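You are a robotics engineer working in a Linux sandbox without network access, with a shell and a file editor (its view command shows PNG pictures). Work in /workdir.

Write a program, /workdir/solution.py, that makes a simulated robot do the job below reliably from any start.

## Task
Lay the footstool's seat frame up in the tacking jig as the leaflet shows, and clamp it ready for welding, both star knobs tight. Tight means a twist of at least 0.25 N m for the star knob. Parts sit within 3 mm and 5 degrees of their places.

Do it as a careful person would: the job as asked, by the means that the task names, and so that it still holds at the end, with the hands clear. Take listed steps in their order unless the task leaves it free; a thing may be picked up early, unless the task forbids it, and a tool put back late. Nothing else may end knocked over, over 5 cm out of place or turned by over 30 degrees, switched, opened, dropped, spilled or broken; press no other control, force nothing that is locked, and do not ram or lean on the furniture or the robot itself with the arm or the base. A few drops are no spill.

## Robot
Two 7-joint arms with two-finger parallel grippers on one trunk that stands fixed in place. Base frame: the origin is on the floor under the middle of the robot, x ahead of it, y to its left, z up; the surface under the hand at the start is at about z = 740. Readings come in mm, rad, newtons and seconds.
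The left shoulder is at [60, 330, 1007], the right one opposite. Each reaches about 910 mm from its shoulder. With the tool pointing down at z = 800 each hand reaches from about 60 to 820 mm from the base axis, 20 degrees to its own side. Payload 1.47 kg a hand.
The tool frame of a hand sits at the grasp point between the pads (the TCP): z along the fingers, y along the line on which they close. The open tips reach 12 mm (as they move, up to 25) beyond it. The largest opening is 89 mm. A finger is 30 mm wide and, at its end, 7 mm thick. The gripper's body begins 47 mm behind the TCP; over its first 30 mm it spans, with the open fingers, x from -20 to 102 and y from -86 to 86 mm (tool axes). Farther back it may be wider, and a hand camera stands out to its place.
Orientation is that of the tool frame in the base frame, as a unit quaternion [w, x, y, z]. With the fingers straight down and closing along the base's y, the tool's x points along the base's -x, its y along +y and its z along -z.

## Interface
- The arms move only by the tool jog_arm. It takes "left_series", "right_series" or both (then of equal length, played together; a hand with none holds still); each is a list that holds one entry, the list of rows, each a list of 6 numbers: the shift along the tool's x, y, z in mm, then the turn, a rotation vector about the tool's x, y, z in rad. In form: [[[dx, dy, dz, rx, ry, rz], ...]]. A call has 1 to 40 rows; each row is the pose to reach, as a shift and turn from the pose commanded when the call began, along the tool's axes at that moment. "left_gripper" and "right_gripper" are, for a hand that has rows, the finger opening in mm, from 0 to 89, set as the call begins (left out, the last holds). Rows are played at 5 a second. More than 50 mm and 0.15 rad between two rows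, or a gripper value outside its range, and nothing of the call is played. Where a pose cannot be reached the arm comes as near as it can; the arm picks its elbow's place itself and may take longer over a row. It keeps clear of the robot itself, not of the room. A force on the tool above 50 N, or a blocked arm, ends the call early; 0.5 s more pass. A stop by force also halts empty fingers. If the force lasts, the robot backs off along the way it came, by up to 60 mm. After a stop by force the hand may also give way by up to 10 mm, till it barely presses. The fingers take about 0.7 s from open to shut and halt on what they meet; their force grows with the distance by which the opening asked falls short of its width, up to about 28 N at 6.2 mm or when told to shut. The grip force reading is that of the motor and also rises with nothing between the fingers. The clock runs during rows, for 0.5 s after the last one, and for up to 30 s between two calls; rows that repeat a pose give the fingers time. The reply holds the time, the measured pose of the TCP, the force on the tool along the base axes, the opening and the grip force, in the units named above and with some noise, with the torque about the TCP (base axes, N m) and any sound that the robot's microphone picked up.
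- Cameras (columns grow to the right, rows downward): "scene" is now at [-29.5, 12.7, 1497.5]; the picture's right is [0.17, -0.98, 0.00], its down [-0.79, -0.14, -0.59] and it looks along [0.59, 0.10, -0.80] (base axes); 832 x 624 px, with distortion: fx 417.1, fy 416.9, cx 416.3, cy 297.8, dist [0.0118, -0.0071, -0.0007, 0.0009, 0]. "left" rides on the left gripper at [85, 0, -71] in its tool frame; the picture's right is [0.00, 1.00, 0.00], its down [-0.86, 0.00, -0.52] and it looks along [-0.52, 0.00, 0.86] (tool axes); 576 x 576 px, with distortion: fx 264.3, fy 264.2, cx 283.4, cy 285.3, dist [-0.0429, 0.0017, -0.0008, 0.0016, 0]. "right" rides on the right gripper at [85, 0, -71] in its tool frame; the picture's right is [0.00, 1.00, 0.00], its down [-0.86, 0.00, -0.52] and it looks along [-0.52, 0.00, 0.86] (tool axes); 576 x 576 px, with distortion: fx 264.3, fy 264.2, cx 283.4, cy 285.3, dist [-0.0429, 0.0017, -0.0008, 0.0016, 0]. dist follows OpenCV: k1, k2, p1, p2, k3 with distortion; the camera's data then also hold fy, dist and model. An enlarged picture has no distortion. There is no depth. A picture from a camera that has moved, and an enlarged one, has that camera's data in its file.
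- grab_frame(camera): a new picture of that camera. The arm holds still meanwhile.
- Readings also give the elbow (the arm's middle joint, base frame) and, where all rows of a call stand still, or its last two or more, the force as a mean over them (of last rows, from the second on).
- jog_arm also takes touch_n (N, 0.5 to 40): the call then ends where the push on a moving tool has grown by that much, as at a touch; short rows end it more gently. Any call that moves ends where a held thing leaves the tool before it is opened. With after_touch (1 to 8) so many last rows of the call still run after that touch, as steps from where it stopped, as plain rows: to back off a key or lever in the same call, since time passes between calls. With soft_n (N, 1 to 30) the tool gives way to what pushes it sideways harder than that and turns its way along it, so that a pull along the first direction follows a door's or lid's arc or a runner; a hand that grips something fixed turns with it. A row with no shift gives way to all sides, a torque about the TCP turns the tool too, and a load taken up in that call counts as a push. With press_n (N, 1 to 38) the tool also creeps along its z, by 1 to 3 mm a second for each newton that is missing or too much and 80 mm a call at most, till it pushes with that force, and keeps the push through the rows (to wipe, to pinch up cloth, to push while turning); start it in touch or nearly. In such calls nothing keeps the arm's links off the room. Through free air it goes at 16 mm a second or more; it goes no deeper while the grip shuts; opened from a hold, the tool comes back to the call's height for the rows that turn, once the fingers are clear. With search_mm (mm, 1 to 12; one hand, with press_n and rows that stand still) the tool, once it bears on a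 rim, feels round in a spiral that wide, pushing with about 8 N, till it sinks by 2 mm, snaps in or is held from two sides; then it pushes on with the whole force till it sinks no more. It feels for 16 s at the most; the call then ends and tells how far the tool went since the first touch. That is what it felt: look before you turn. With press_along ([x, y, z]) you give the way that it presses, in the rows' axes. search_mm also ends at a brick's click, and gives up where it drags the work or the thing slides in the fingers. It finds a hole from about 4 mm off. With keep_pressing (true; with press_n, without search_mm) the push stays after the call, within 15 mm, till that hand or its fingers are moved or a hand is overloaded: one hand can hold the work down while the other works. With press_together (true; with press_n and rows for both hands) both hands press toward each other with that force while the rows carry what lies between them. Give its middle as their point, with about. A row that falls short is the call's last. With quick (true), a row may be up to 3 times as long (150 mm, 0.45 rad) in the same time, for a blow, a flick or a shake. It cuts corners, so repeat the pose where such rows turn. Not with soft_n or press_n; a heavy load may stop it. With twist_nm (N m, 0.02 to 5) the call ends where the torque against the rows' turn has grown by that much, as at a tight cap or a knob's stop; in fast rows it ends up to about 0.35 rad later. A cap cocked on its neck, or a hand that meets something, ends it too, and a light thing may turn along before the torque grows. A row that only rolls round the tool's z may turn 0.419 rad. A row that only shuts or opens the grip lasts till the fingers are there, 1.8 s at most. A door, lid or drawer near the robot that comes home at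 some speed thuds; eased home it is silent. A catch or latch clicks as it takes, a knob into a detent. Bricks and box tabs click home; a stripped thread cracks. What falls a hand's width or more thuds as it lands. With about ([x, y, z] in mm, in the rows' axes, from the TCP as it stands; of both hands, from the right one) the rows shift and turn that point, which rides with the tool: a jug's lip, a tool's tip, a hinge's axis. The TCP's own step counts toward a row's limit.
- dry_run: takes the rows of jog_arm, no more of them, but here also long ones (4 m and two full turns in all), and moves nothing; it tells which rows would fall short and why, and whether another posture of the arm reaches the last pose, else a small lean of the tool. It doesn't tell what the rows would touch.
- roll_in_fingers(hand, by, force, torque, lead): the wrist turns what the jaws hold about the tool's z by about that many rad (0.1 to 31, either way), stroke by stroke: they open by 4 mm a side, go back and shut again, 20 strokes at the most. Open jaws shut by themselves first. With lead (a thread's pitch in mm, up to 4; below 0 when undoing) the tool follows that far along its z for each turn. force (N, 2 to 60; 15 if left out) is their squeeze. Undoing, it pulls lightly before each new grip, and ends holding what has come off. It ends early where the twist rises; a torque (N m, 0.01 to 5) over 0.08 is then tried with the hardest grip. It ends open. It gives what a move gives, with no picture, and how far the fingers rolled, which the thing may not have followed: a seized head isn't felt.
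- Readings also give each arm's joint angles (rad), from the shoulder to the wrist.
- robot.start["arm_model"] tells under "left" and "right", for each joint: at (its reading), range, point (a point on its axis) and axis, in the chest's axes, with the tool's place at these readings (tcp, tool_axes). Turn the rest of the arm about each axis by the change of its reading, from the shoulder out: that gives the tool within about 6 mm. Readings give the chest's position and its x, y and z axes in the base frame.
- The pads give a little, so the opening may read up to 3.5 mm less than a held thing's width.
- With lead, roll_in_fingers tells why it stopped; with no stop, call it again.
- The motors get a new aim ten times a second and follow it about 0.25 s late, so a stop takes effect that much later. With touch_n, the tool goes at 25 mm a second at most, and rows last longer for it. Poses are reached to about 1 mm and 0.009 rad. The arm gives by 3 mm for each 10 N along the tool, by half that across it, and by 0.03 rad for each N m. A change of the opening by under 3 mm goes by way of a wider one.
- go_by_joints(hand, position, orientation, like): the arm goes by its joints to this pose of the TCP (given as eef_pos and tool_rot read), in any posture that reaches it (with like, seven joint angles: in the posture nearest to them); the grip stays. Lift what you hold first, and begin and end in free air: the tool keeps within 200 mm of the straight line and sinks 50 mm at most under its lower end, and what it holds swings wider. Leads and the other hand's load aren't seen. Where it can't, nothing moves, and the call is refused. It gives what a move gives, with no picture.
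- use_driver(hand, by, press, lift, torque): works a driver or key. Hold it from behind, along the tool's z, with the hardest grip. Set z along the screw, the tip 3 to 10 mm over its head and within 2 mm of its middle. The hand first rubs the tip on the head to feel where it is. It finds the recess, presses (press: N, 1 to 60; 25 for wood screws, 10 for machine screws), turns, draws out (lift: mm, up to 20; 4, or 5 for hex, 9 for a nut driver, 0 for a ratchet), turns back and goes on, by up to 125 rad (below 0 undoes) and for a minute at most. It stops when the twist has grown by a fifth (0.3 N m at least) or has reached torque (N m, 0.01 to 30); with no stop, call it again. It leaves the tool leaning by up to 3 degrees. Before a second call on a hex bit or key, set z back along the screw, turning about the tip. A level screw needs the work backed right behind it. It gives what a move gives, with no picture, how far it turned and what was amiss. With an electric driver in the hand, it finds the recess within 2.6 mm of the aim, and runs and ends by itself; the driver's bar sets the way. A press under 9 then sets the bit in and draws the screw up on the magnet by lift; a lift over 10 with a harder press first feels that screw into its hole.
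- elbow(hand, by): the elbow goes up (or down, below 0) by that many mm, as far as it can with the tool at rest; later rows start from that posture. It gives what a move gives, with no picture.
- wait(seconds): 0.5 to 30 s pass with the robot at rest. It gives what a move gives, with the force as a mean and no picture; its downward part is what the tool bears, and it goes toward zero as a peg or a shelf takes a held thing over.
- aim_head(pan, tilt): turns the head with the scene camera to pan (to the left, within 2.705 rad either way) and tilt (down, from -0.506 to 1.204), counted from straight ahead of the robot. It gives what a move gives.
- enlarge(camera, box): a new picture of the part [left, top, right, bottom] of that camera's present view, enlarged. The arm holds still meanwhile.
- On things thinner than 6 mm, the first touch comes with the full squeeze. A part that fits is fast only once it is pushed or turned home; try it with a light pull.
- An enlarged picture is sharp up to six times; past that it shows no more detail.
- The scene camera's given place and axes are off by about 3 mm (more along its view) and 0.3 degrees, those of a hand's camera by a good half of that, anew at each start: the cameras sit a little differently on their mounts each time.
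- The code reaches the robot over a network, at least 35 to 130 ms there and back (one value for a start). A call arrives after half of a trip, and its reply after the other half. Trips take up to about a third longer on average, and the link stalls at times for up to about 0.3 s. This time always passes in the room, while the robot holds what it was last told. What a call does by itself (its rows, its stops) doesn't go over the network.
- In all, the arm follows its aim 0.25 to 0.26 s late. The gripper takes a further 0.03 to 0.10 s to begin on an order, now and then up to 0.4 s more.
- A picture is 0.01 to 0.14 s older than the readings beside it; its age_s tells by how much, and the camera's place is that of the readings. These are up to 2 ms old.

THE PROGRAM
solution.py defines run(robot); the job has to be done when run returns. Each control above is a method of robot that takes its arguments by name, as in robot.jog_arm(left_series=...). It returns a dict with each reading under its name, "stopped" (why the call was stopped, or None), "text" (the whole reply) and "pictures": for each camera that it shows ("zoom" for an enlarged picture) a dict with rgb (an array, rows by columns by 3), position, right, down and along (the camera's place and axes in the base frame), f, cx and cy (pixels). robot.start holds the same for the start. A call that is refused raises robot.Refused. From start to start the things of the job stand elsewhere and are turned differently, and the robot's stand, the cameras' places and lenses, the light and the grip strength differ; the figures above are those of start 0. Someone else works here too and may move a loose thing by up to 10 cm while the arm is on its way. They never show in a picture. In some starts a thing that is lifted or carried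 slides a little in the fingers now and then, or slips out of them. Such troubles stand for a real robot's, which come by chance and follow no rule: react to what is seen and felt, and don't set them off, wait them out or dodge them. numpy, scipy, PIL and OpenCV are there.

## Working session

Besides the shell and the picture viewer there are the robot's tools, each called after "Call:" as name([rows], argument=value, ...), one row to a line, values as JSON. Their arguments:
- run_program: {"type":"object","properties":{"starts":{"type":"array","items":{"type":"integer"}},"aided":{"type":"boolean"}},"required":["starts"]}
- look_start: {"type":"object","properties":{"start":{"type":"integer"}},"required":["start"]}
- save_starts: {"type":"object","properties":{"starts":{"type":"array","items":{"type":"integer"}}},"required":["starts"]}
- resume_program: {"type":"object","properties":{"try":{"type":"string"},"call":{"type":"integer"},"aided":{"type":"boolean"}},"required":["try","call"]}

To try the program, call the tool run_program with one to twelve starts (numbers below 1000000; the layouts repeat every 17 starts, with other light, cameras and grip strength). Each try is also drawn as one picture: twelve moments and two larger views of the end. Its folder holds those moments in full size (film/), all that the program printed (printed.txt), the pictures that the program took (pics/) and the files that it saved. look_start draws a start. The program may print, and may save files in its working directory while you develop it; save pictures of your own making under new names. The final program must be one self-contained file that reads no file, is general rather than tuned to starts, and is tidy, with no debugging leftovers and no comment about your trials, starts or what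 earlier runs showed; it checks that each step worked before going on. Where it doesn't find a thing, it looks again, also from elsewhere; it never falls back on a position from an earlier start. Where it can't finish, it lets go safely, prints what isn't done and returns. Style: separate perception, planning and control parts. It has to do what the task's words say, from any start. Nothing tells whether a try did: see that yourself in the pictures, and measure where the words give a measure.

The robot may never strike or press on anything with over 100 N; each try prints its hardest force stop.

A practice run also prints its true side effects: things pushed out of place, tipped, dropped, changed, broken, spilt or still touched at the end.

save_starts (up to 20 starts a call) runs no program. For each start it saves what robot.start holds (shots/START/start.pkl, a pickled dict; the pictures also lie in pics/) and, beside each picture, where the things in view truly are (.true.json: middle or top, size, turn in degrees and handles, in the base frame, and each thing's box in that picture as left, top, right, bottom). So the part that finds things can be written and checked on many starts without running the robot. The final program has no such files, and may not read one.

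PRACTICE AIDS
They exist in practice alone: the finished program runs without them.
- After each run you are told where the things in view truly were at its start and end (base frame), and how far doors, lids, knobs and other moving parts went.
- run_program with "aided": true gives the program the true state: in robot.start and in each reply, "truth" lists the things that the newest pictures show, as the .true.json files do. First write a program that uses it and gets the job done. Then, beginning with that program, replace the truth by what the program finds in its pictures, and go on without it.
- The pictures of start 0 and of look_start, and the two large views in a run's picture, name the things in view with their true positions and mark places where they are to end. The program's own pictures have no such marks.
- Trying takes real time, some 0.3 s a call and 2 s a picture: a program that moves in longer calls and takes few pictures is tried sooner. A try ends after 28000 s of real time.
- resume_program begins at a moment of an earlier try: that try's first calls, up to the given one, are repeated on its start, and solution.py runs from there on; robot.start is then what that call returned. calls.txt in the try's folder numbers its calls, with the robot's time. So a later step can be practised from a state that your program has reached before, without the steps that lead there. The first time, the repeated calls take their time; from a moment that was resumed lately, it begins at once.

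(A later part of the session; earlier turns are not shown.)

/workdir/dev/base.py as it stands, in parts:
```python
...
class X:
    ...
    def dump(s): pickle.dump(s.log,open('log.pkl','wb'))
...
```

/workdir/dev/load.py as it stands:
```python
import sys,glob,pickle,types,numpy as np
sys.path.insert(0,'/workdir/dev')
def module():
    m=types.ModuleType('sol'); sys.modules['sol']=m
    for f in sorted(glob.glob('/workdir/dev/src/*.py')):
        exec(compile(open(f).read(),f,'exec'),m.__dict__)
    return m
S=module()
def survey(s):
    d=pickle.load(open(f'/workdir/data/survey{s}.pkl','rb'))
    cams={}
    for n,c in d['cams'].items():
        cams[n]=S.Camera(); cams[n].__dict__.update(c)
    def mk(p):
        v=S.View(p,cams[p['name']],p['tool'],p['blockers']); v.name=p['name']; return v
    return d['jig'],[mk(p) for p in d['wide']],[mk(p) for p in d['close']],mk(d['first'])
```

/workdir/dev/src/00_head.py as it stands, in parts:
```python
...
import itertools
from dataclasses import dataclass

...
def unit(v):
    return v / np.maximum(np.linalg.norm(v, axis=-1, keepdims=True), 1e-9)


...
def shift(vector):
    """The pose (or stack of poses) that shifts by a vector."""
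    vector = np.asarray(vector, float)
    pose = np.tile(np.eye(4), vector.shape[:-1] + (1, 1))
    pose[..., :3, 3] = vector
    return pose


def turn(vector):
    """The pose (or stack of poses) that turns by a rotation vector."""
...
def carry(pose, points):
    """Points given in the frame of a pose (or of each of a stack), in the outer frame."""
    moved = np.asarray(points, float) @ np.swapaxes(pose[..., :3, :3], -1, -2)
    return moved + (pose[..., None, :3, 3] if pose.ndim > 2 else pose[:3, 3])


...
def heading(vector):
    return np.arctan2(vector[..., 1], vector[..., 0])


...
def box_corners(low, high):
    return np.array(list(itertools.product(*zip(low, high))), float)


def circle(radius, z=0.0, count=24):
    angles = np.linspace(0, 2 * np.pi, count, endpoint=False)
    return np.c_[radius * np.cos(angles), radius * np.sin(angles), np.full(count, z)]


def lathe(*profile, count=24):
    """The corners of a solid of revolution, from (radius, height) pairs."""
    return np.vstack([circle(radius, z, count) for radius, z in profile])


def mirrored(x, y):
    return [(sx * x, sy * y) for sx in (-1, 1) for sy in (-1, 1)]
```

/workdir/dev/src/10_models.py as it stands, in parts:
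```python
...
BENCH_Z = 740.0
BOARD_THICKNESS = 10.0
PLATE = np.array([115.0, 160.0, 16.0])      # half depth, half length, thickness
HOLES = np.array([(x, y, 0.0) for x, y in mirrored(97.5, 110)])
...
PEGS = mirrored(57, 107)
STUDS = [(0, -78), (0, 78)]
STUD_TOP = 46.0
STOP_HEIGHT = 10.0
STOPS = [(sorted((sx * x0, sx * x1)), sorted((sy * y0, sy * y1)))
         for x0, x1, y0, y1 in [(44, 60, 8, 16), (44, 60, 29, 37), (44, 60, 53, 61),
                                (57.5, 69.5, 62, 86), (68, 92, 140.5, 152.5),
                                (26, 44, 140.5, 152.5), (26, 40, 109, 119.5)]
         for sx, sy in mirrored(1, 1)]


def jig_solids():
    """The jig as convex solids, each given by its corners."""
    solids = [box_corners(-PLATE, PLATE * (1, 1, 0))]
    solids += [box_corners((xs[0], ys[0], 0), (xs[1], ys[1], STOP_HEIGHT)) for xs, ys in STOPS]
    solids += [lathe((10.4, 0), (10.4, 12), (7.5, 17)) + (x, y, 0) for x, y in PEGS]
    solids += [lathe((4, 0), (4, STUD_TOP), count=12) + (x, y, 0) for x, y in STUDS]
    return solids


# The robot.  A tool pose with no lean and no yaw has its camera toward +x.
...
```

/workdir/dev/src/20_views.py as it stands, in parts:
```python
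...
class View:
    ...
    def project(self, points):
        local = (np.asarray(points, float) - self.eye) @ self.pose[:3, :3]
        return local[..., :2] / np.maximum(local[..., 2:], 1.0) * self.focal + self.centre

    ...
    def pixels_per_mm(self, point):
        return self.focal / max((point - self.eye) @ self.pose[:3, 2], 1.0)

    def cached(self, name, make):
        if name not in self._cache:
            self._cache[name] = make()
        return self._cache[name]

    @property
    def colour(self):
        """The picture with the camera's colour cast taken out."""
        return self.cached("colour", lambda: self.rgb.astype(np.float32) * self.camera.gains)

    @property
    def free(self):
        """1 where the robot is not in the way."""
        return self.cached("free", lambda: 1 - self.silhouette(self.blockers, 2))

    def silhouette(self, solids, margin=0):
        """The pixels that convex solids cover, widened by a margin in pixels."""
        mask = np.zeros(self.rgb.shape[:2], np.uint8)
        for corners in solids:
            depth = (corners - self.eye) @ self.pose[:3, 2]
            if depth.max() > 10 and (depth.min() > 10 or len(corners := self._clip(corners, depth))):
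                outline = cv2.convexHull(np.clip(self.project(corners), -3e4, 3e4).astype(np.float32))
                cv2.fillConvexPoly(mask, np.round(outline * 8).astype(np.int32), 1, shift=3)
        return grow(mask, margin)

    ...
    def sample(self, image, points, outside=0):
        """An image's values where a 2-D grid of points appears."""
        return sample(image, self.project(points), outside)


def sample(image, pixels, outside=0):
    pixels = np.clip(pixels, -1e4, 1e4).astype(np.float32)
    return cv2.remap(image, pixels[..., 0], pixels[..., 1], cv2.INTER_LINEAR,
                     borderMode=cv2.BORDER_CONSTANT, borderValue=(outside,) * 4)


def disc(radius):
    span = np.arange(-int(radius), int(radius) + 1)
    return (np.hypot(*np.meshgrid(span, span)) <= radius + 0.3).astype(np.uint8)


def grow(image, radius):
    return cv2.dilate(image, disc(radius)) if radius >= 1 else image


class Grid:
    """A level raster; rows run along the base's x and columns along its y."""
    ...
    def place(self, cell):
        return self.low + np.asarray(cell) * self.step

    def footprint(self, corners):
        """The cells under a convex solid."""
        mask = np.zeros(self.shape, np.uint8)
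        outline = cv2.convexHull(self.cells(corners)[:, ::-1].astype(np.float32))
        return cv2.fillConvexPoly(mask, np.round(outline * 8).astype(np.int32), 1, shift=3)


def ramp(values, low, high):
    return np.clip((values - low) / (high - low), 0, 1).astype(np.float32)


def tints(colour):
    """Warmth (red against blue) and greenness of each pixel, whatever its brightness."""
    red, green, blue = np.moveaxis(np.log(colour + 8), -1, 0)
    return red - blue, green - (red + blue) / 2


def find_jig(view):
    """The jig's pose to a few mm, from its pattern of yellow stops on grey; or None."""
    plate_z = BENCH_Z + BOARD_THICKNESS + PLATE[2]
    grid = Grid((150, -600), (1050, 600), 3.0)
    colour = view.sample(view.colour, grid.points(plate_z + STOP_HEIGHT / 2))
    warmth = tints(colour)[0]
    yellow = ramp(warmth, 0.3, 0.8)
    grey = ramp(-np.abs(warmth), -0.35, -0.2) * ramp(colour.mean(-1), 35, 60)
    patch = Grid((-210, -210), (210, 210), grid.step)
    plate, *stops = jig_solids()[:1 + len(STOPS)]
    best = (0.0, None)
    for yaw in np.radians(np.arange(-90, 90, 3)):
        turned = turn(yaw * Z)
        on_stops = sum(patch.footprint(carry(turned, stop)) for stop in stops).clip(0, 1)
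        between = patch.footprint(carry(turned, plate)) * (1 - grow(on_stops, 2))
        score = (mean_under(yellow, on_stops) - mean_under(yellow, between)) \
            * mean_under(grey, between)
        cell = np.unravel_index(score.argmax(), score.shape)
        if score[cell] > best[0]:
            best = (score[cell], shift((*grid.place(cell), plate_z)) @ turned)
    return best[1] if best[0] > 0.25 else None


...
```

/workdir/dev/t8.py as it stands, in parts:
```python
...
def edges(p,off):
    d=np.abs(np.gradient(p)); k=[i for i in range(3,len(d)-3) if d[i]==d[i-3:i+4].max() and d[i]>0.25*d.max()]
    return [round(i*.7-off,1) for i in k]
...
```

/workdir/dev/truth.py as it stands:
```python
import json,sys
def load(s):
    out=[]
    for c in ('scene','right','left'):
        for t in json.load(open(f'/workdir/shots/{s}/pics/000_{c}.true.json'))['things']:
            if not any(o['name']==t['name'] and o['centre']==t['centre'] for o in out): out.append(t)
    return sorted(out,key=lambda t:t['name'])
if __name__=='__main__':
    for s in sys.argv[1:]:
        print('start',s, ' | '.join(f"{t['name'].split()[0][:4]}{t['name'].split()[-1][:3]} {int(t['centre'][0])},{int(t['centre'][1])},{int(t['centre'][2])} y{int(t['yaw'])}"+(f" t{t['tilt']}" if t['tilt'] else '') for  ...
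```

View /workdir/dev/m.png

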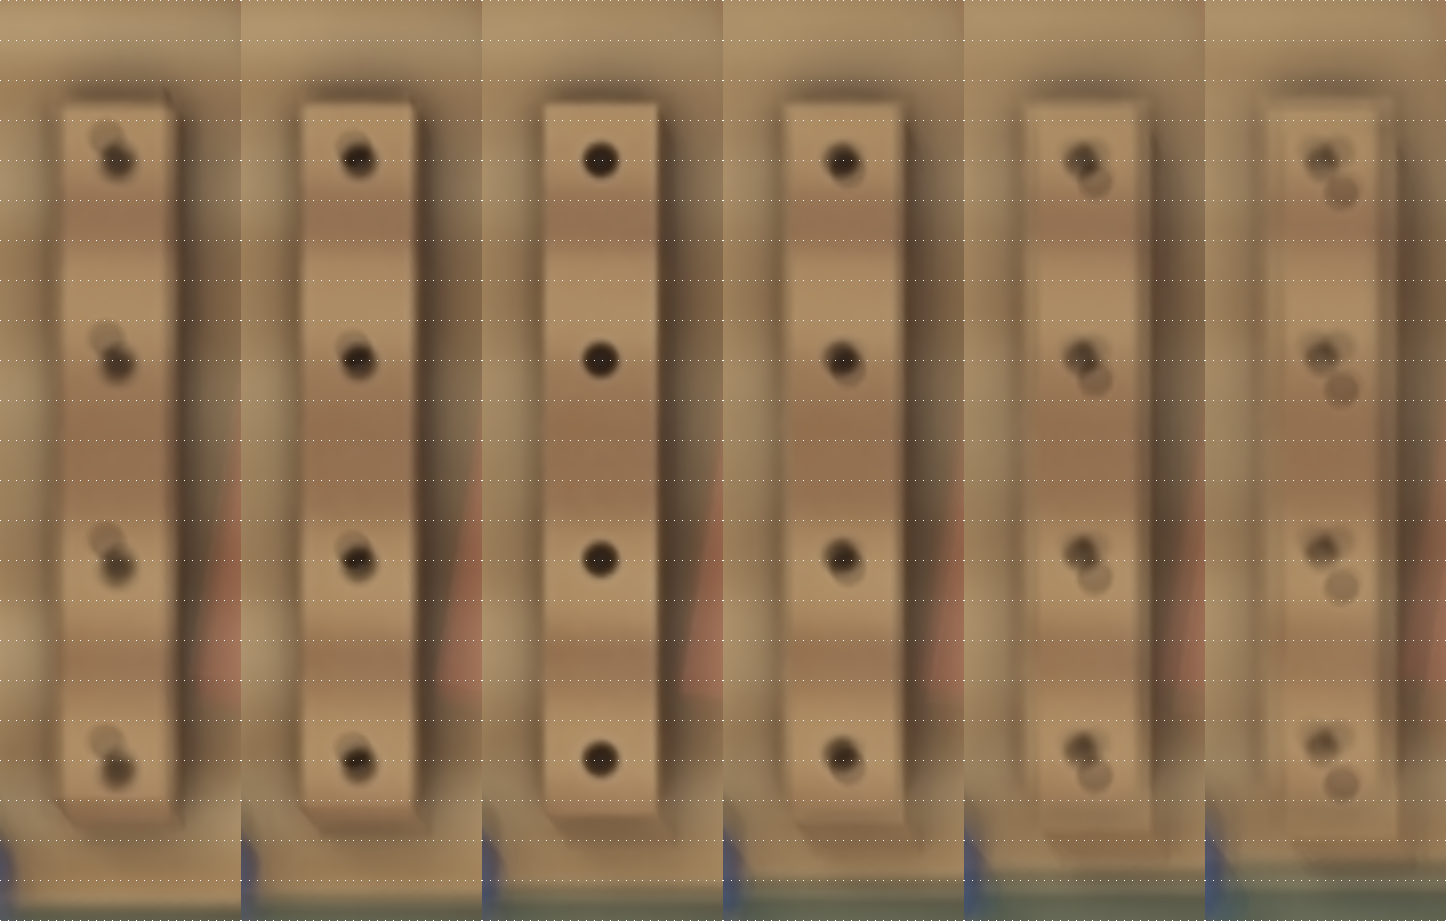

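```bash
cd /workdir/dev && python3 - <<'E'
import re
p='src/10_models.py'; s=open(p).read()
s=s.replace('''def jig_solids():
    """The jig as convex solids, each given by its corners."""
    solids = [box_corners(-PLATE, PLATE * (1, 1, 0))]
    solids += [box_corners((xs[0], ys[0], 0), (xs[1], ys[1], STOP_HEIGHT)) for xs, ys in STOPS]
    solids += [lathe((10.4, 0), (10.4, 12), (7.5, 17)) + (x, y, 0) for x, y in PEGS]
    solids += [lathe((4, 0), (4, STUD_TOP), count=12) + (x, y, 0) for x, y in STUDS]
    return solids

''','''# Solids are convex, and given by their corners.  The plate and a pin rack sit on one board.
PLATE_SOLID = box_corners(-PLATE, PLATE * (1, 1, 0))
STOP_SOLIDS = [box_corners((xs[0], ys[0], 0), (xs[1], ys[1], STOP_HEIGHT)) for xs, ys in STOPS]
BOARD_SOLID = box_corners((-200, -430, -26), (130, 430, -16))
RACK_SOLID = box_corners((-174, 371, -16), (4, 399, -4))
JIG_SOLIDS = [BOARD_SOLID, RACK_SOLID, PLATE_SOLID, *STOP_SOLIDS,
              *[lathe((10.4, 0), (10.4, 12), (7.5, 17)) + (x, y, 0) for x, y in PEGS],
              *[lathe((4, 0), (4, STUD_TOP), count=12) + (x, y, 0) for x, y in STUDS]]

UPRIGHT, LYING = np.eye(4), turn(np.pi / 2 * Y)


@dataclass(frozen=True, eq=False)
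class Kind:
    """A kind of part.  Its frame lies in its middle, z up as it sits in the jig, x along a rod."""
    name: str
    pieces: list        # (solid, colour); the first piece is the one to grip
    width: float        # across the jaws
    places: list        # its poses in the jig's frame
    repeats: int        # how often its shape repeats round z
    reversible: bool    # whether it may go in upside down

    @property
    def is_rod(self):
        return self.repeats == 2

    @property
    def corners(self):
        return np.vstack([solid for solid, _ in self.pieces])

    @property
    def half(self):
        return self.corners.max(0)


def rod(name, size, colour, places, yaw=0.0):
    half = np.array(size) / 2
    return Kind(name, [(box_corners(-half, half), colour)], size[1],
                [shift(place) @ turn(yaw * Z) for place in places], 2, True)


def star(*profile):
    """A five-lobed solid of revolution, with a flank toward +x."""
    corners = lathe(*profile, count=40)
    corners[:, :2] -= 1.5 * np.cos(5 * heading(corners))[:, None] * unit(corners[:, :2])
    return corners


PIN = Kind("stop pin", [(lathe((7, -14), (7, 18.5), (4.75, 22)), "blue"),
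                        (lathe((2.5, -22), (4, -19.5), (4, -14), count=16), "steel")],
           14.0, [shift(hole + 14 * Z) for hole in HOLES], 24, False)
LONG_TUBE = rod("long tube", (280, 20, 20), "dark", [(-80, 0, 10), (80, 0, 10)], np.pi / 2)
SHORT_TUBE = rod("short tube", (139, 20, 20), "dark", [(0, -130, 10), (0, 130, 10)])
THIN_TUBE = rod("thin tube", (139, 15, 15), "steel", [(0, y, 7.5) for y in (-45, 0, 45)])
SOCKET = Kind("leg socket", [(lathe((12.5, -21), (12.5, 21)), "dark")],
              25.0, [shift((x, y, 21)) for x, y in PEGS], 24, True)
BAR = rod("clamp bar", (184, 20, 12), "red", [(x, y, 26) for x, y in STUDS])
KNOB = Kind("star knob", [(star((16.5, -3), (18.5, -1), (18.5, 13), (16.5, 15)), "dark"),
                          (lathe((8.75, -15), (8.75, -3)), "brass")],
            37.8, [shift((x, y, 47)) for x, y in STUDS], 5, False)
LEAFLET_ORDER = (PIN, LONG_TUBE, SHORT_TUBE, THIN_TUBE, SOCKET, BAR, KNOB)
THREAD_PITCH = 1.25


@dataclass(eq=False)
class Part:
    kind: Kind
    pose: np.ndarray
    match: float = 0.0      # how well the pictures bore it out, from 0 to 1
    place: int = None       # which of its kind's places it sits in

    @property
    def middle(self):
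        return self.pose[:3, 3]

    @property
    def solids(self):
        return [carry(self.pose, solid) for solid, _ in self.kind.pieces]

    @property
    def is_lying(self):
        return abs(self.pose[2, 2]) < 0.7

''').replace("BOARD_THICKNESS = 10.0\n","BOARD_Z = 750.0\nPLATE_Z = 766.0\n")
s=s.replace("for sx, sy in mirrored(1, 1)]\n\n\n# Solids","for sx, sy in mirrored(1, 1)]\n\n# Solids")
open(p,'w').write(s)
p='src/20_views.py'; s=open(p).read()
s=s.replace('''    plate_z = BENCH_Z + BOARD_THICKNESS + PLATE[2]
''','').replace('plate_z','PLATE_Z').replace('''    plate, *stops = jig_solids()[:1 + len(STOPS)]
''','').replace("for stop in stops)","for stop in STOP_SOLIDS)").replace("carry(turned, plate)","carry(turned, PLATE_SOLID)")
s=s.replace("view.sample(view.colour, grid.points(PLATE_Z + STOP_HEIGHT / 2))","view.level(view.colour, grid, PLATE_Z + STOP_HEIGHT / 2)")
s=s.replace('''        return sample(image, self.project(points), outside)
''','''        return sample(image, self.project(points), outside)

    def level(self, image, grid, z):
        """An image as it would be if all that it shows lay flat on a grid at height z."""
        plane = np.column_stack([grid.step * Y, grid.step * X, np.r_[grid.low, z] - self.eye])
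        lens = np.array([[self.focal, 0, self.centre[0]], [0, self.focal, self.centre[1]], [0, 0, 1]])
        return cv2.warpPerspective(image, lens @ self.pose[:3, :3].T @ plane, grid.shape[::-1],
                                   flags=cv2.INTER_LINEAR | cv2.WARP_INVERSE_MAP)
''')
s=s.replace('''    def silhouette(self, solids, margin=0):''','''    @property
    def smooth(self):
        return self.cached("smooth", lambda: cv2.GaussianBlur(self.colour, (0, 0), 0.9))

    def likeness(self, colour):
        """How much each pixel looks like one of the named colours, from 0 to 1."""
        return self.cached("likeness", lambda: sort_colours(self.smooth))[colour]

    def silhouette(self, solids, margin=0):''')
s=s.replace('''def find_jig(view):''','''def sort_colours(colour):
    warmth, greenness = tints(colour)
    value = colour.mean(-1)
    neutral = ramp(np.abs(warmth - 0.05), 0.33, 0.22) * ramp(greenness, 0.08, 0.03)
    unlike_floor = ramp(greenness + value / 1000, 0.065, 0.03)
    return {"blue": ramp(-warmth, 0.25, 0.55),
            "red": ramp(-greenness, 0.12, 0.28) * ramp(warmth, 0.2, 0.45),
            "dark": neutral * ramp(value, 125, 90) * (0.45 + 0.55 * unlike_floor),
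            "steel": neutral * ramp(value, 50, 105) * ramp(greenness, -0.06, -0.03),
            "brass": ramp(warmth, 0.3, 0.7) * ramp(greenness, -0.1, 0),
            "wood": ramp(warmth, 0.22, 0.34) * ramp(greenness, -0.06, -0.01),
            "green": ramp(greenness, 0.04, 0.09) * ramp(warmth, 0.4, 0.25),
            "white": ramp(value, 130, 150)}


def find_jig(view):''')
open(p,'w').write(s)
E
cat > src/30_parts.py <<'E'


# =============================================================================
# Perception: parts
# =============================================================================

def outline(view, part, spacing):
    """Points along a part's outline in a view: where they are, outward normals, and their piece."""
    solids, hulls, found = part.solids, [], []
    for index, solid in enumerate(solids):
        pixels = view.project(solid)
        first = cv2.convexHull(pixels.astype(np.float32), returnPoints=False)[:, 0]
        second = np.roll(first, -1)
        sides = pixels[second] - pixels[first]
        lengths = np.linalg.norm(sides, axis=1)
        ends = np.cumsum(lengths)
        along = np.arange(spacing / 2, ends[-1], spacing)
        side = np.searchsorted(ends, along)
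        share = ((ends[side] - along) / lengths[side])[:, None]
        normals = unit(sides)[:, ::-1] * (1, -1)
        hulls.append((normals, np.sum(normals * pixels[first], axis=1)))
        found.append((share * solid[first[side]] + (1 - share) * solid[second[side]],
                      normals[side], np.full(len(side), index)))
    points, normals, pieces = map(np.concatenate, zip(*found))
    pixels, keep = view.project(points), np.ones(len(points), bool)
    for index, (faces, offsets) in enumerate(hulls):
        keep &= (pieces == index) | ((pixels @ faces.T - offsets).max(1) > 1.5)
    return points[keep], normals[keep], pieces[keep]


@dataclass
class Edges:
    """The edges that one view shows near a part's outline."""
    points: np.ndarray      # on the model
    planes: np.ndarray      # normals of the planes through the eye and the outline
    gaps: np.ndarray        # from the model out to the edge, in mm
    strength: np.ndarray
    noise: float            # in mm


def find_edges(view, part, reach, terrain=None):
    """Look across the outline, so many mm each way, for where the part's colour ends; or None."""
    scale = view.pixels_per_mm(part.middle)
    if not 0.3 < scale < 25:
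        return None
    points, normals, pieces = outline(view, part, max(2.0, (2.5 if part.kind.is_rod else 1.2) * scale))
    if not len(points):
        return None
    stride = max(0.5, reach * scale / 24)
    margin = int(np.ceil(max(2.0, 0.7 * scale) / stride))
    count = int(np.ceil(max(reach * scale, 1.5) / stride))
    offsets = np.arange(-count - margin, count + margin + 1) * stride
    pixels = view.project(points)[:, None] + normals[:, None] * offsets[:, None]
    free = sample(view.free, pixels) > 0
    seen = free[:, count:count + 2 * margin + 1].all(1)
    if terrain is not None:
        seen &= ~terrain.hides(points, view.eye)
    if seen.sum() < 3:
        return None
    points, normals, pieces, pixels, free = (a[seen] for a in (points, normals, pieces, pixels, free))
    colours = sample(view.smooth, pixels)
    like = np.choose(pieces[:, None], [sample(view.likeness(colour), pixels)
                                       for _, colour in part.kind.pieces])
    inner, outer = slice(0, -2 * margin), slice(2 * margin, None)
    slope = np.linalg.norm(np.gradient(colours, axis=1), axis=2)[:, margin:-margin] / stride
    contrast = np.linalg.norm(colours[:, outer] - colours[:, inner], axis=2) \
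        / (colours[:, outer] + colours[:, inner] + 20).mean(2)
    fitness = np.clip(0.1 + like[:, inner] - 0.75 * like[:, outer], 0, 1) * ramp(contrast, 0, 0.3)
    score = np.sqrt(slope) * fitness * (free[:, inner] & free[:, outer])
    score *= 1 - 0.3 * np.linspace(-1, 1, score.shape[1]) ** 2
    rows, best = np.arange(len(points)), score.argmax(1).clip(1, score.shape[1] - 2)
    before, top, after = (slope[rows, best + step] for step in (-1, 0, 1))
    nudge = np.clip((after - before) / 2 / np.maximum(2 * top - before - after, 1e-3), -1, 1)
    local = (points - view.eye) @ view.pose[:3, :3]
    planes = np.c_[normals, -np.sum(normals * local[:, :2], axis=1) / local[:, 2]]
    gaps = (best + nudge - count) * stride * local[:, 2] / view.focal / np.linalg.norm(planes, axis=1)
    return Edges(points, unit(planes) @ view.pose[:3, :3].T, gaps, ramp(fitness[rows, best], 0.05, 0.45),
                 0.15 + 0.4 / scale + (0.25 if view.tool is None else 0))


def fit_part(part, views, slack, reaches, axes=UPRIGHT, terrain=None):
    """The part moved so that its outlines lie on the edges in the views.

    slack tells how freely it may shift along and turn about the given axes.
    """
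    basis = np.kron(np.eye(2), axes[:3, :3]) * np.asarray(slack, float)
    state, fitted = np.zeros(6), replace(part)
    for reach in reaches:
        found = [edges for view in views if (edges := find_edges(view, fitted, reach, terrain))]
        if not found:
            return replace(part, match=0.0)
        points, planes, gaps, strength = (np.concatenate([getattr(edges, name) for edges in found])
                                          for name in ("points", "planes", "gaps", "strength"))
        noise = np.concatenate([np.full(len(edges.gaps), edges.noise) for edges in found])
        slopes = np.c_[planes, np.cross(points - fitted.middle, planes)] @ basis
        step = np.zeros(6)
        for tolerance in (reach, reach / 2, reach / 4, reach / 6):
            weights = strength / (4 * noise ** 2) \
                / (1 + ((gaps - slopes @ step) / (tolerance + noise)) ** 2) ** 2
            step = np.linalg.solve(slopes.T * weights @ slopes + np.eye(6),
                                   slopes.T @ (weights * gaps) - state)
        state += step
        move = basis @ state
        fitted.pose = shift(part.middle + move[:3]) @ turn(move[3:]) @ shift(-part.middle) @ part.pose
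    support = strength * ramp(np.abs(gaps - slopes @ step) - noise, 0.9, 0.3)
    facing = planes @ part.pose[:3, :3]
    sectors = 2 * np.abs(facing).argmax(1) + (facing.max(1) < -facing.min(1))
    shares = [support[sectors == sector].mean() for sector in range(6) if np.sum(sectors == sector) > 3]
    fitted.match = (support.mean() + min(shares, default=0.0)) / 2
    return fitted


def colour_slice(views, grid, z, colour):
    """Where on a level all views agree that they see a colour."""
    seen = [view.level(view.free, grid, z) for view in views]
    votes = sum(view.level(view.likeness(colour), grid, z) * mask for view, mask in zip(views, seen))
    count = sum(seen)
    return (votes / np.maximum(count, 1)).astype(np.float32) ** 3 * (count >= min(2, len(views)))


def guess_parts(kind, attitude, views, grid, floor_z, allowed, count):
    """Rough poses of parts of one kind that rest in some attitude on a level."""
    solid, colour = kind.pieces[0]
    z = floor_z - carry(attitude, kind.corners)[:, 2].min()
    evidence = colour_slice(views, grid, z + carry(attitude, solid)[:, 2].mean(), colour)
    if (evidence * allowed).max() < 0.4:
        return []
    radius = grid.step * np.ceil((np.linalg.norm(kind.half) + 12) / grid.step)
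    patch = Grid((-radius, -radius), (radius, radius), grid.step)
    if kind.is_rod:
        yaws = np.arange(0, np.pi, 8 / kind.half[0])
    else:
        yaws = np.arange(0, np.pi, np.pi / 12) if attitude is LYING else np.zeros(1)
    centred = carry(attitude, solid) - carry(attitude, solid.mean(0))
    best, best_yaw = np.zeros(grid.shape, np.float32), np.zeros(grid.shape)
    for yaw in yaws:
        inside = patch.footprint(carry(turn(yaw * Z), centred))
        around = grow(inside, 10 / grid.step) - grow(inside, 3 / grid.step)
        score = cv2.filter2D(evidence, -1, inside / inside.sum() - around / around.sum(),
                             borderType=cv2.BORDER_CONSTANT) * allowed
        best_yaw[score > best] = yaw
        best = np.maximum(best, score)
    guesses = []
    while len(guesses) < count and best.max() > 0.22:
        cell = np.unravel_index(best.argmax(), best.shape)
        middle = np.r_[grid.place(cell), z]
        if attitude is LYING:
            turns = [0] if kind.reversible else [0, np.pi]
        else:
            turns = np.arange(3) * 2 * np.pi / 15 if kind is KNOB else [0]
        poses = [turn((best_yaw[cell] + extra) * Z) @ attitude for extra in turns]
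        guesses.append([Part(kind, shift(middle - carry(pose, solid.mean(0)) * (1, 1, 0)) @ pose)
                        for pose in poses])
        best[grow(grid.footprint(guesses[-1][0].solids[0]), 4 / grid.step) > 0] = 0
    return guesses


def level_axes(part):
    """Upright axes with y across the part."""
    return turn((heading(part.pose[:3, 1]) - np.pi / 2) * Z)


def settle(part, views, terrain):
    """Fit a part that lies about: flat on a surface if that suits the views, else aslant."""
    axes = level_axes(part)
    yaw = 1e-3 if part.kind.repeats > 5 and not part.is_lying else 0.2
    flat = fit_part(part, views, (5, 5, 0.05, 1e-3, 1e-3, yaw), (6, 4, 2.5, 1.5), axes, terrain)
    if 0.2 < flat.match < 0.85 and (part.kind.is_rod or part.is_lying):
        aslant = fit_part(flat, views, (5, 5, 4, 1e-3, 0.1, yaw), (6, 4, 3, 2, 1.5), axes, terrain)
        if aslant.match > flat.match + 0.08:
            return aslant
    return flat


def overlap(a, b):
    """Whether two parts would take up the same room."""
    inner = [carry(part.pose, 0.8 * part.kind.pieces[0][0]) for part in (a, b)]
    if inner[0][:, 2].min() > inner[1][:, 2].max() or inner[1][:, 2].min() > inner[0][:, 2].max():
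        return False
    hulls = [cv2.convexHull(points[:, :2].astype(np.float32)) for points in inner]
    return cv2.intersectConvexConvex(*hulls)[0] > 0


def find_parts(wanted, views, terrain, grid, known=()):
    """Search a grid for loose parts; wanted tells how many of each kind at the most."""
    ground = terrain.at(grid.points(0.0))
    candidates = []
    for floor_z in (BENCH_Z, BOARD_Z, PLATE_Z):
        allowed = grow((np.abs(ground - floor_z) < 3).astype(np.uint8), 8 / grid.step)
        for kind, count in wanted.items():
            for attitude in (UPRIGHT,) if kind.is_rod else (UPRIGHT, LYING):
                for variants in guess_parts(kind, attitude, views, grid, floor_z, allowed, count + 2):
                    candidates.append(max((settle(guess, views, terrain) for guess in variants),
                                          key=lambda part: part.match))
    found = []
    for part in sorted(candidates, key=lambda part: -part.match):
        if (part.match > GOOD_MATCH and not any(overlap(part, other) for other in [*found, *known])
                and sum(other.kind is part.kind for other in found) < wanted[part.kind]):
            found.append(part)
    return found, candidates
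E
cat > src/25_terrain.py <<'E'


# =============================================================================
# Perception: the lie of the land
# =============================================================================

GOOD_MATCH = 0.4
FLOOR_Z = 0.0


class Terrain:
    """A map of heights over the bench; all below a height counts as solid."""

    def __init__(self, grid, heights):
        self.grid, self.heights = grid, heights
        self._widened = {0: heights}

    def with_solids(self, solids):
        heights = self.heights.copy()
        for corners in solids:
            cells = self.grid.cells(corners)
            low = np.clip(cells.min(0).astype(int) - 1, 0, None)
            window = heights[low[0]:max(int(cells[:, 0].max()) + 2, 0),
                             low[1]:max(int(cells[:, 1].max()) + 2, 0)]
            if window.size:
                patch = Grid(self.grid.place(low), self.grid.place(low + window.shape - 1), self.grid.step)
                np.maximum(window, patch.footprint(corners) * np.float32(corners[:, 2].max()), out=window)
        return Terrain(self.grid, heights)

    def with_parts(self, parts):
        return self.with_solids([solid for part in parts for solid in part.solids])

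    def at(self, points, margin=0):
        """The greatest height within a margin of each point."""
        if margin not in self._widened:
            self._widened[margin] = grow(self.heights, margin / self.grid.step)
        cells = np.clip(self.grid.cells(points) + 0.5, 0, np.subtract(self.grid.shape, 1)).astype(np.int32)
        return self._widened[margin][cells[..., 0], cells[..., 1]]

    def hides(self, points, eye):
        """Which points cannot be seen from an eye."""
        steps = np.array([4, 7, 11, 16, 22, 30, 40, 55])[:, None]
        rays = points[:, None] + unit(eye - points)[:, None] * steps
        return (rays[..., 2] < self.at(rays) - 0.5).any(1)


def work_area(jig, step):
    return Grid(jig[:3, 3] - (360, 660, 0), jig[:3, 3] + (400, 660, 0), step)


def find_bench(views, jig):
    """The bench's top as a thin solid: the rectangle round the green that all views agree on."""
    grid = work_area(jig, 2.0)
    green = (colour_slice(views, grid, BENCH_Z, "green") > 0.5).astype(np.uint8)
    green = cv2.morphologyEx(green, cv2.MORPH_OPEN, disc(3)) | grid.footprint(carry(jig, BOARD_SOLID))
    labels = cv2.connectedComponents(grow(green, 4))[1]
    green &= labels == labels[tuple(grid.cells(jig[:3, 3]).astype(int))]
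    corners = cv2.boxPoints(cv2.minAreaRect(grid.place(np.argwhere(green)).astype(np.float32)))
    return np.c_[corners, np.full(4, BENCH_Z)]
E
sed -i 's/^from dataclasses import dataclass/from dataclasses import dataclass, replace/' src/00_head.py
cat > t10.py <<'E'
from load import *
import truth,time,cv2
def run(s,verbose=False):
    jig,wide,close,first=survey(s)
    t0=time.time()
    bench=S.find_bench(wide,jig)
    g=S.work_area(jig,1.0)
    ter=S.Terrain(g,np.zeros(g.shape,np.float32)).with_solids([bench]+[S.carry(jig,x) for x in S.JIG_SOLIDS])
    found,cands=S.find_parts({k:len(k.places) for k in S.LEAFLET_ORDER},wide,ter,S.work_area(jig,2.5))
    T=truth.load(s); errs=[]; used=set(); msg=''
    for t in T:
        c=[p for p in found if p.kind.name in t['name']]
        p=min(c,key=lambda p:np.linalg.norm(p.middle-t['centre'])) if c else None
        e=p.middle-t['centre'] if p else np.full(3,99)
        if np.abs(e).max()>1.5: msg+=f"\n   BAD {t['name']} {t['centre']} t{t['tilt']} {e.round(1)}"
        else: errs.append(e); used.add(id(p))
    rest=[f"{p.kind.name[-4:]}{'L' if p.is_lying else ''} {p.middle.round().astype(int)} {p.match:.2f}" for p in found if id(p) not in used]
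    rej=[p for p in cands if not any(S.overlap(p,q) for q in found)]
    r=max(rej,key=lambda p:p.match); w=min(found,key=lambda p:p.match)
    print(s,len(found),f'{time.time()-t0:.0f}s n{len(cands)} std',np.std(errs,0).round(2),f'worst {w.kind.name} {w.match:.2f} rej {r.kind.name} {r.middle.round()} {r.match:.2f}',rest,msg,flush=True)
    pickle.dump([(p.kind.name,p.pose,p.match) for p in found],open(f'/workdir/data/parts{s}.pkl','wb'))
    return (bench[:,:2]-jig[:2,3]).round()
if __name__=='__main__':
  for s in map(int,sys.argv[1:]): b=run(s)
  print(b.tolist())
E
python3 t10.py 8 0
```

```text
8 17 7s n83 std [0.37 0.27 0.26] worst thin tube 0.46 rej thin tube [ 689. -168.  757.] 0.32 ['knob [ 579 -263  765] 0.94', 'cket [419 -25 761] 0.90', 'tube [748 123 758] 0.46'] 
   BAD short tube [476.0, 140.0, 760.0] t0 [ 4.480e+01  2.079e+02 -1.000e-01]
   BAD thin tube [689.0, -168.0, 757.0] t0 [-1.679e+02 -1.000e-01 -6.000e-01]
0 16 7s n84 std [0.47 0.24 0.19] worst leg socket 0.47 rej thin tube [698. 180. 758.] 0.45 ['tube [555 294 758] 0.75', 'knob [491 343 765] 0.73', 'tube [639 347 758] 0.70', 'cket [ 392 -168  771] 0.62', 'cket [ 713 -361  761] 0.47'] 
   BAD long tube [555.0, 295.0, 760.0] t0 [ 0.3 -1.  -1.8]
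   BAD long tube [555.0, -115.0, 760.0] t0 [ 3.00e-01  4.09e+02 -1.80e+00]
   BAD round leg socket [715.0, -362.0, 761.0] t0 [-1.9  0.7 -0. ]
   BAD short tube [400.0, 450.0, 760.0] t0 [ 239.5 -102.8   -2. ]
   BAD short tube [639.0, 348.0, 760.0] t0 [ 0.5 -0.8 -2. ]
[[-240.0, -470.0], [400.0, -470.0], [400.0, 660.0], [-240.0, 660.0]]
```

```bash
cd /workdir/dev && cat > dbg.py <<'E'
from load import *
import cv2
def draw(part,views,terrain=None,reach=1.5,size=420,pad=14):
    ims=[]
    for v in views:
        px=v.project(S.carry(part.pose,part.kind.corners)); sc=v.pixels_per_mm(part.middle)
        lo,hi=px.min(0)-pad*sc,px.max(0)+pad*sc; w=(hi-lo).max(); o=(lo+hi)/2-w/2; k=size/w
        if (hi<0).any() or (lo>v.size).any() or not .3<sc<25: continue
        im=cv2.warpAffine(np.clip(v.colour*1.3,0,255).astype(np.uint8),np.array([[k,0,-k*o[0]],[0,k,-k*o[1]]]),(size,size),flags=cv2.INTER_CUBIC)
        e=S.find_edges(v,part,reach,terrain)
        if e is not None:
            for p,q,s in zip((v.project(e.points)-o)*k,(v.project(e.points+e.planes*e.gaps[:,None])-o)*k,e.strength):
                cv2.circle(im,tuple(np.round(q).astype(int)),1,(int(255*(1-s)),int(255*s),0),-1)
                cv2.circle(im,tuple(np.round(p).astype(int)),0,(255,255,255),-1)
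        ims.append(im)
    return ims
def save(ims,cols=4,name='/workdir/dev/m.png'):
    ims=list(ims)
    while len(ims)%cols: ims.append(ims[0]*0)
    cv2.imwrite(name,np.vstack([np.hstack(ims[i:i+cols]) for i in range(0,len(ims),cols)])[...,::-1])
def terrain_of(jig,wide):
    g=S.work_area(jig,1.0)
    return S.Terrain(g,np.zeros(g.shape,np.float32)).with_solids([S.find_bench(wide,jig)]+[S.carry(jig,x) for x in S.JIG_SOLIDS])
E
cat > t11.py <<'E'
from dbg import *
ims=[]
for s,k,c,y in ((0,S.LONG_TUBE,(555,295,760),0),(8,S.SHORT_TUBE,(476,140,760),72),(8,S.THIN_TUBE,(689,-168,757.5),0)):
    jig,wide,close,first=survey(s); ter=terrain_of(jig,wide)
    p=S.Part(k,S.shift(c)@S.turn(np.radians(y)*S.Z))
    q=S.settle(p,wide,ter); print(q.middle,q.match)
    ims+=draw(p,wide,ter,size=480)[:4]
save(ims)
E
python3 t11.py
```

```text
[555.2681463 294.0329664 758.226852 ] 0.740343
[476.15670415 139.63542728 759.99354918] 0.7102798
[ 689.53392642 -167.86906741  755.90493215] 0.4014387
```

View /workdir/dev/m.png

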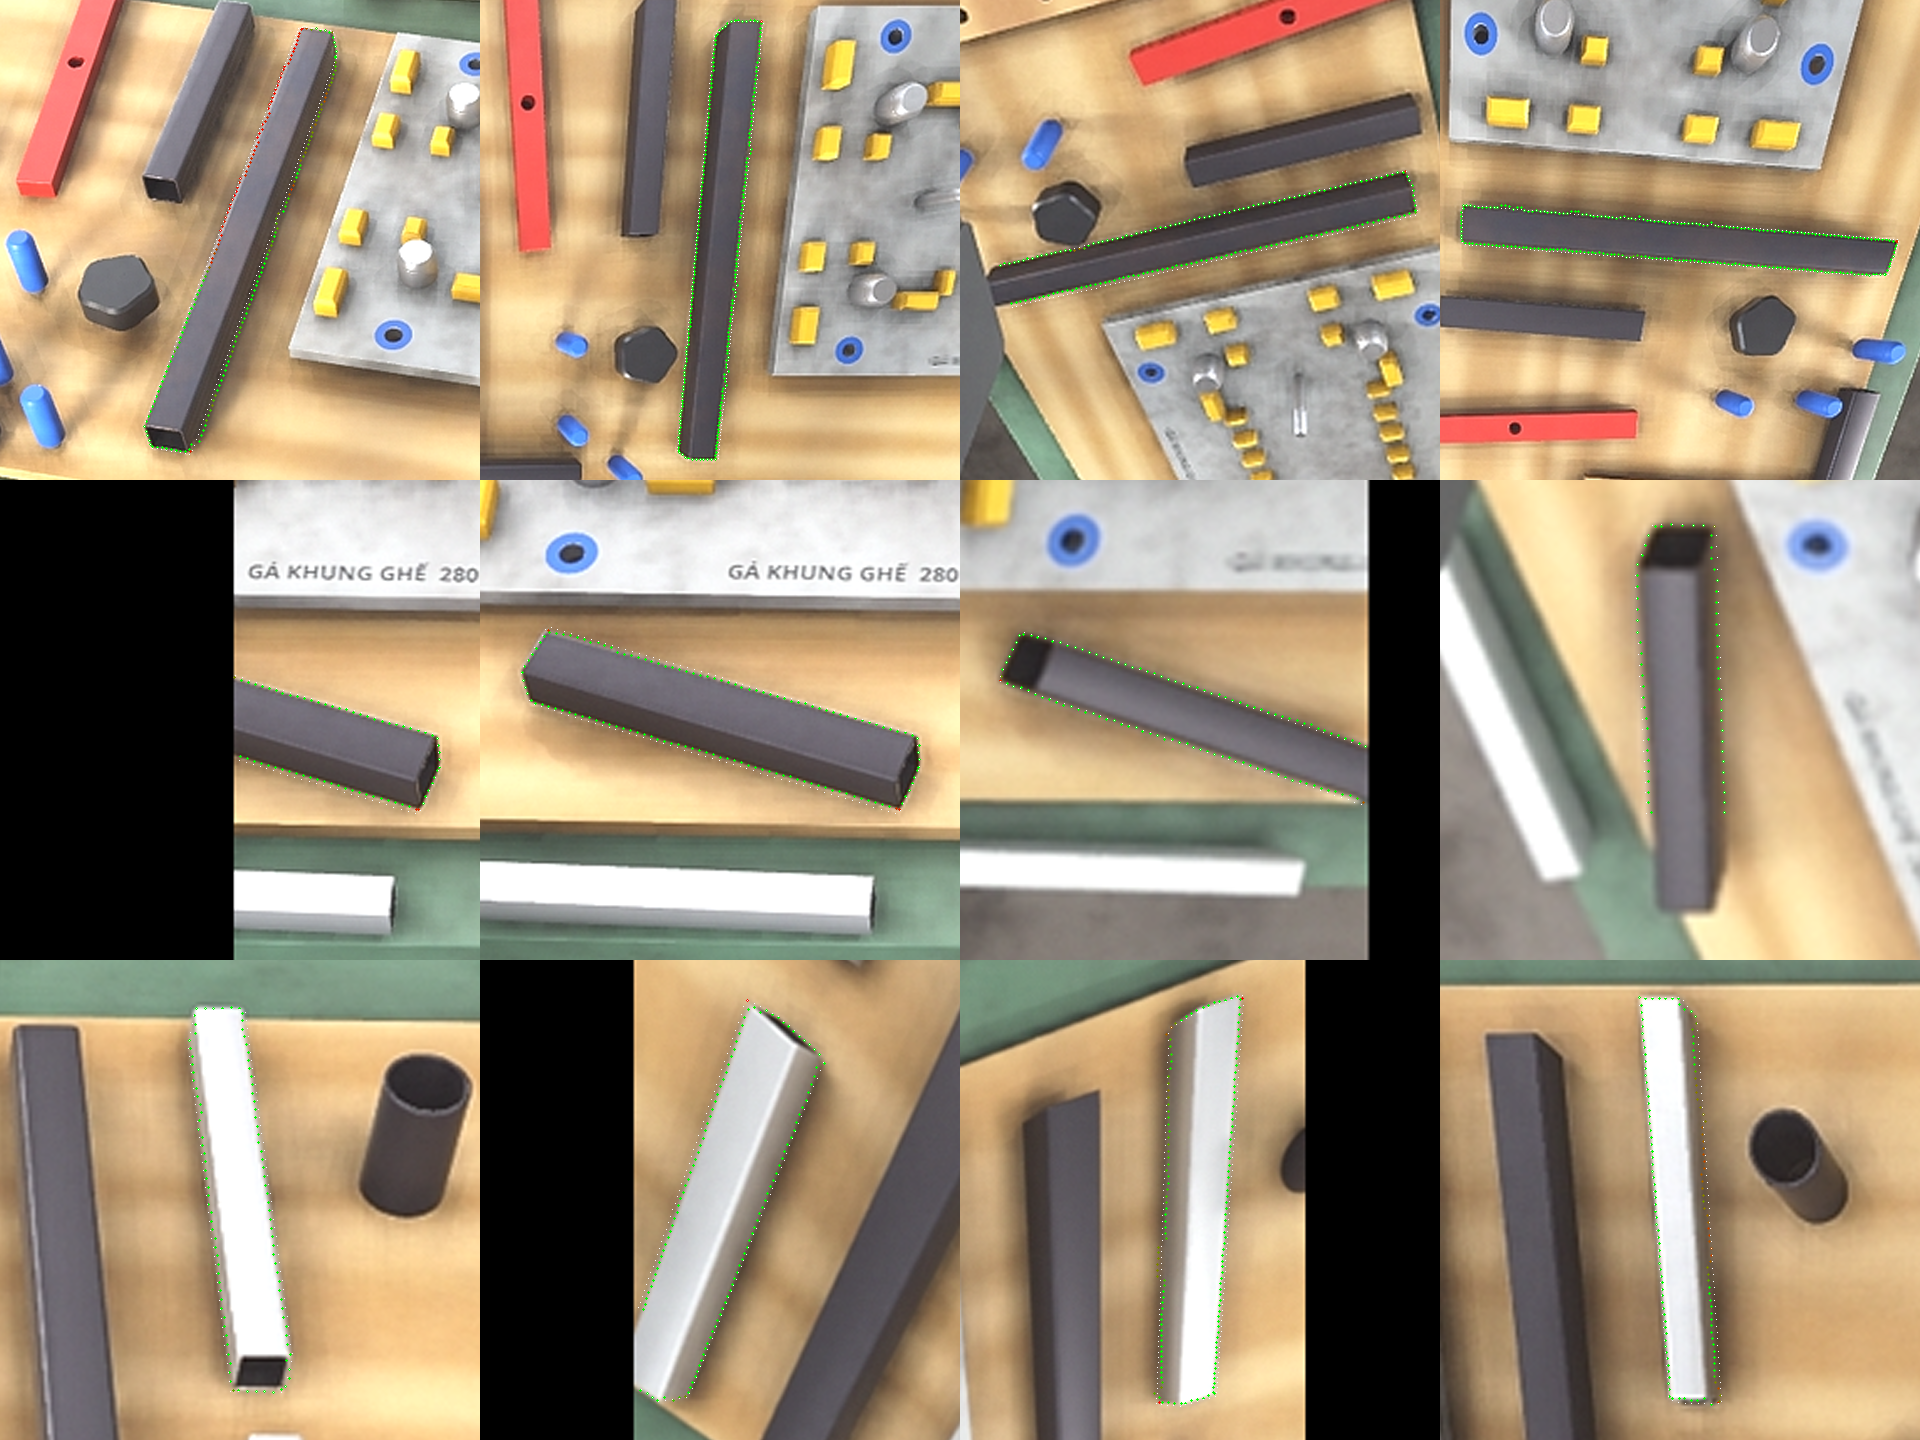

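```bash
cd /workdir/dev && cat > t12.py <<'E'
from dbg import *
import truth
acc={}
for s in range(0,17,2):
    jig,wide,close,first=survey(s); ter=terrain_of(jig,wide)
    for t in truth.load(s):
        k=[k for k in S.LEAFLET_ORDER if k.name in t['name']][0]
        if not k.is_rod or t['tilt'] or t['yaw']!=0: continue
        p=S.Part(k,S.shift(np.array(t['centre'])+(0,0,.5*(k is S.THIN_TUBE))))
        for v in wide+close:
            e=S.find_edges(v,p,2.5,ter)
            if e is None: continue
            for n,g,st in zip(e.planes,e.gaps,e.strength):
                if st>.8:
                    key='end' if abs(n[0])>.3 else int(np.degrees(np.arctan2(n[2],abs(n[1])))//15*15)
                    if key=='end': key='endup' if n[2]>0 else 'enddown'
                    acc.setdefault(k.name,{}).setdefault(key,[]).append(g)
for k,d in acc.items():
    print(k,' '.join(f'{a}:{np.median(b):.2f}({np.subtract(*np.percentile(b,[84,16]))/2:.2f})' for a,b in sorted(d.items(),key=lambda x:(isinstance(x[0],str),x[0]))))
ims=[]
for s in (0,8):
    jig,wide,close,first=survey(s)
    g=S.work_area(jig,1.6)
    for c,z in (('dark',760),('steel',764)): ims.append(np.dstack([S.colour_slice(wide,g,z,c)[::-1,::-1]*255]*3).astype(np.uint8))
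save(ims,2)
E
python3 t12.py
```

```text
Traceback (most recent call last):
  File "/workdir/dev/t12.py", line 5, in <module>
    jig,wide,close,first=survey(s); ter=terrain_of(jig,wide)
                                        ~~~~~~~~~~^^^^^^^^^^
  File "/workdir/dev/dbg.py", line 23, in terrain_of
    return S.Terrain(g,np.zeros(g.shape,np.float32)).with_solids([S.find_bench(wide,jig)]+[S.carry(jig,x) for x in S.JIG_SOLIDS])
           ~~~~~~~~~~~~~~~~~~~~~~~~~~~~~~~~~~~~~~~~~~~~~~~~~~~~~^^^^^^^^^^^^^^^^^^^^^^^^^^^^^^^^^^^^^^^^^^^^^^^^^^^^^^^^^^^^^^^^^
  File "/workdir/dev/src/25_terrain.py", line 27, in with_solids
    np.maximum(window, patch.footprint(corners) * np.float32(corners[:, 2].max()), out=window)
    ~~~~~~~~~~^^^^^^^^^^^^^^^^^^^^^^^^^^^^^^^^^^^^^^^^^^^^^^^^^^^^^^^^^^^^^^^^^^^^^^^^^^^^^^^^
ValueError: operands could not be broadcast together with shapes (336,864) (337,864) (336,864) 
```

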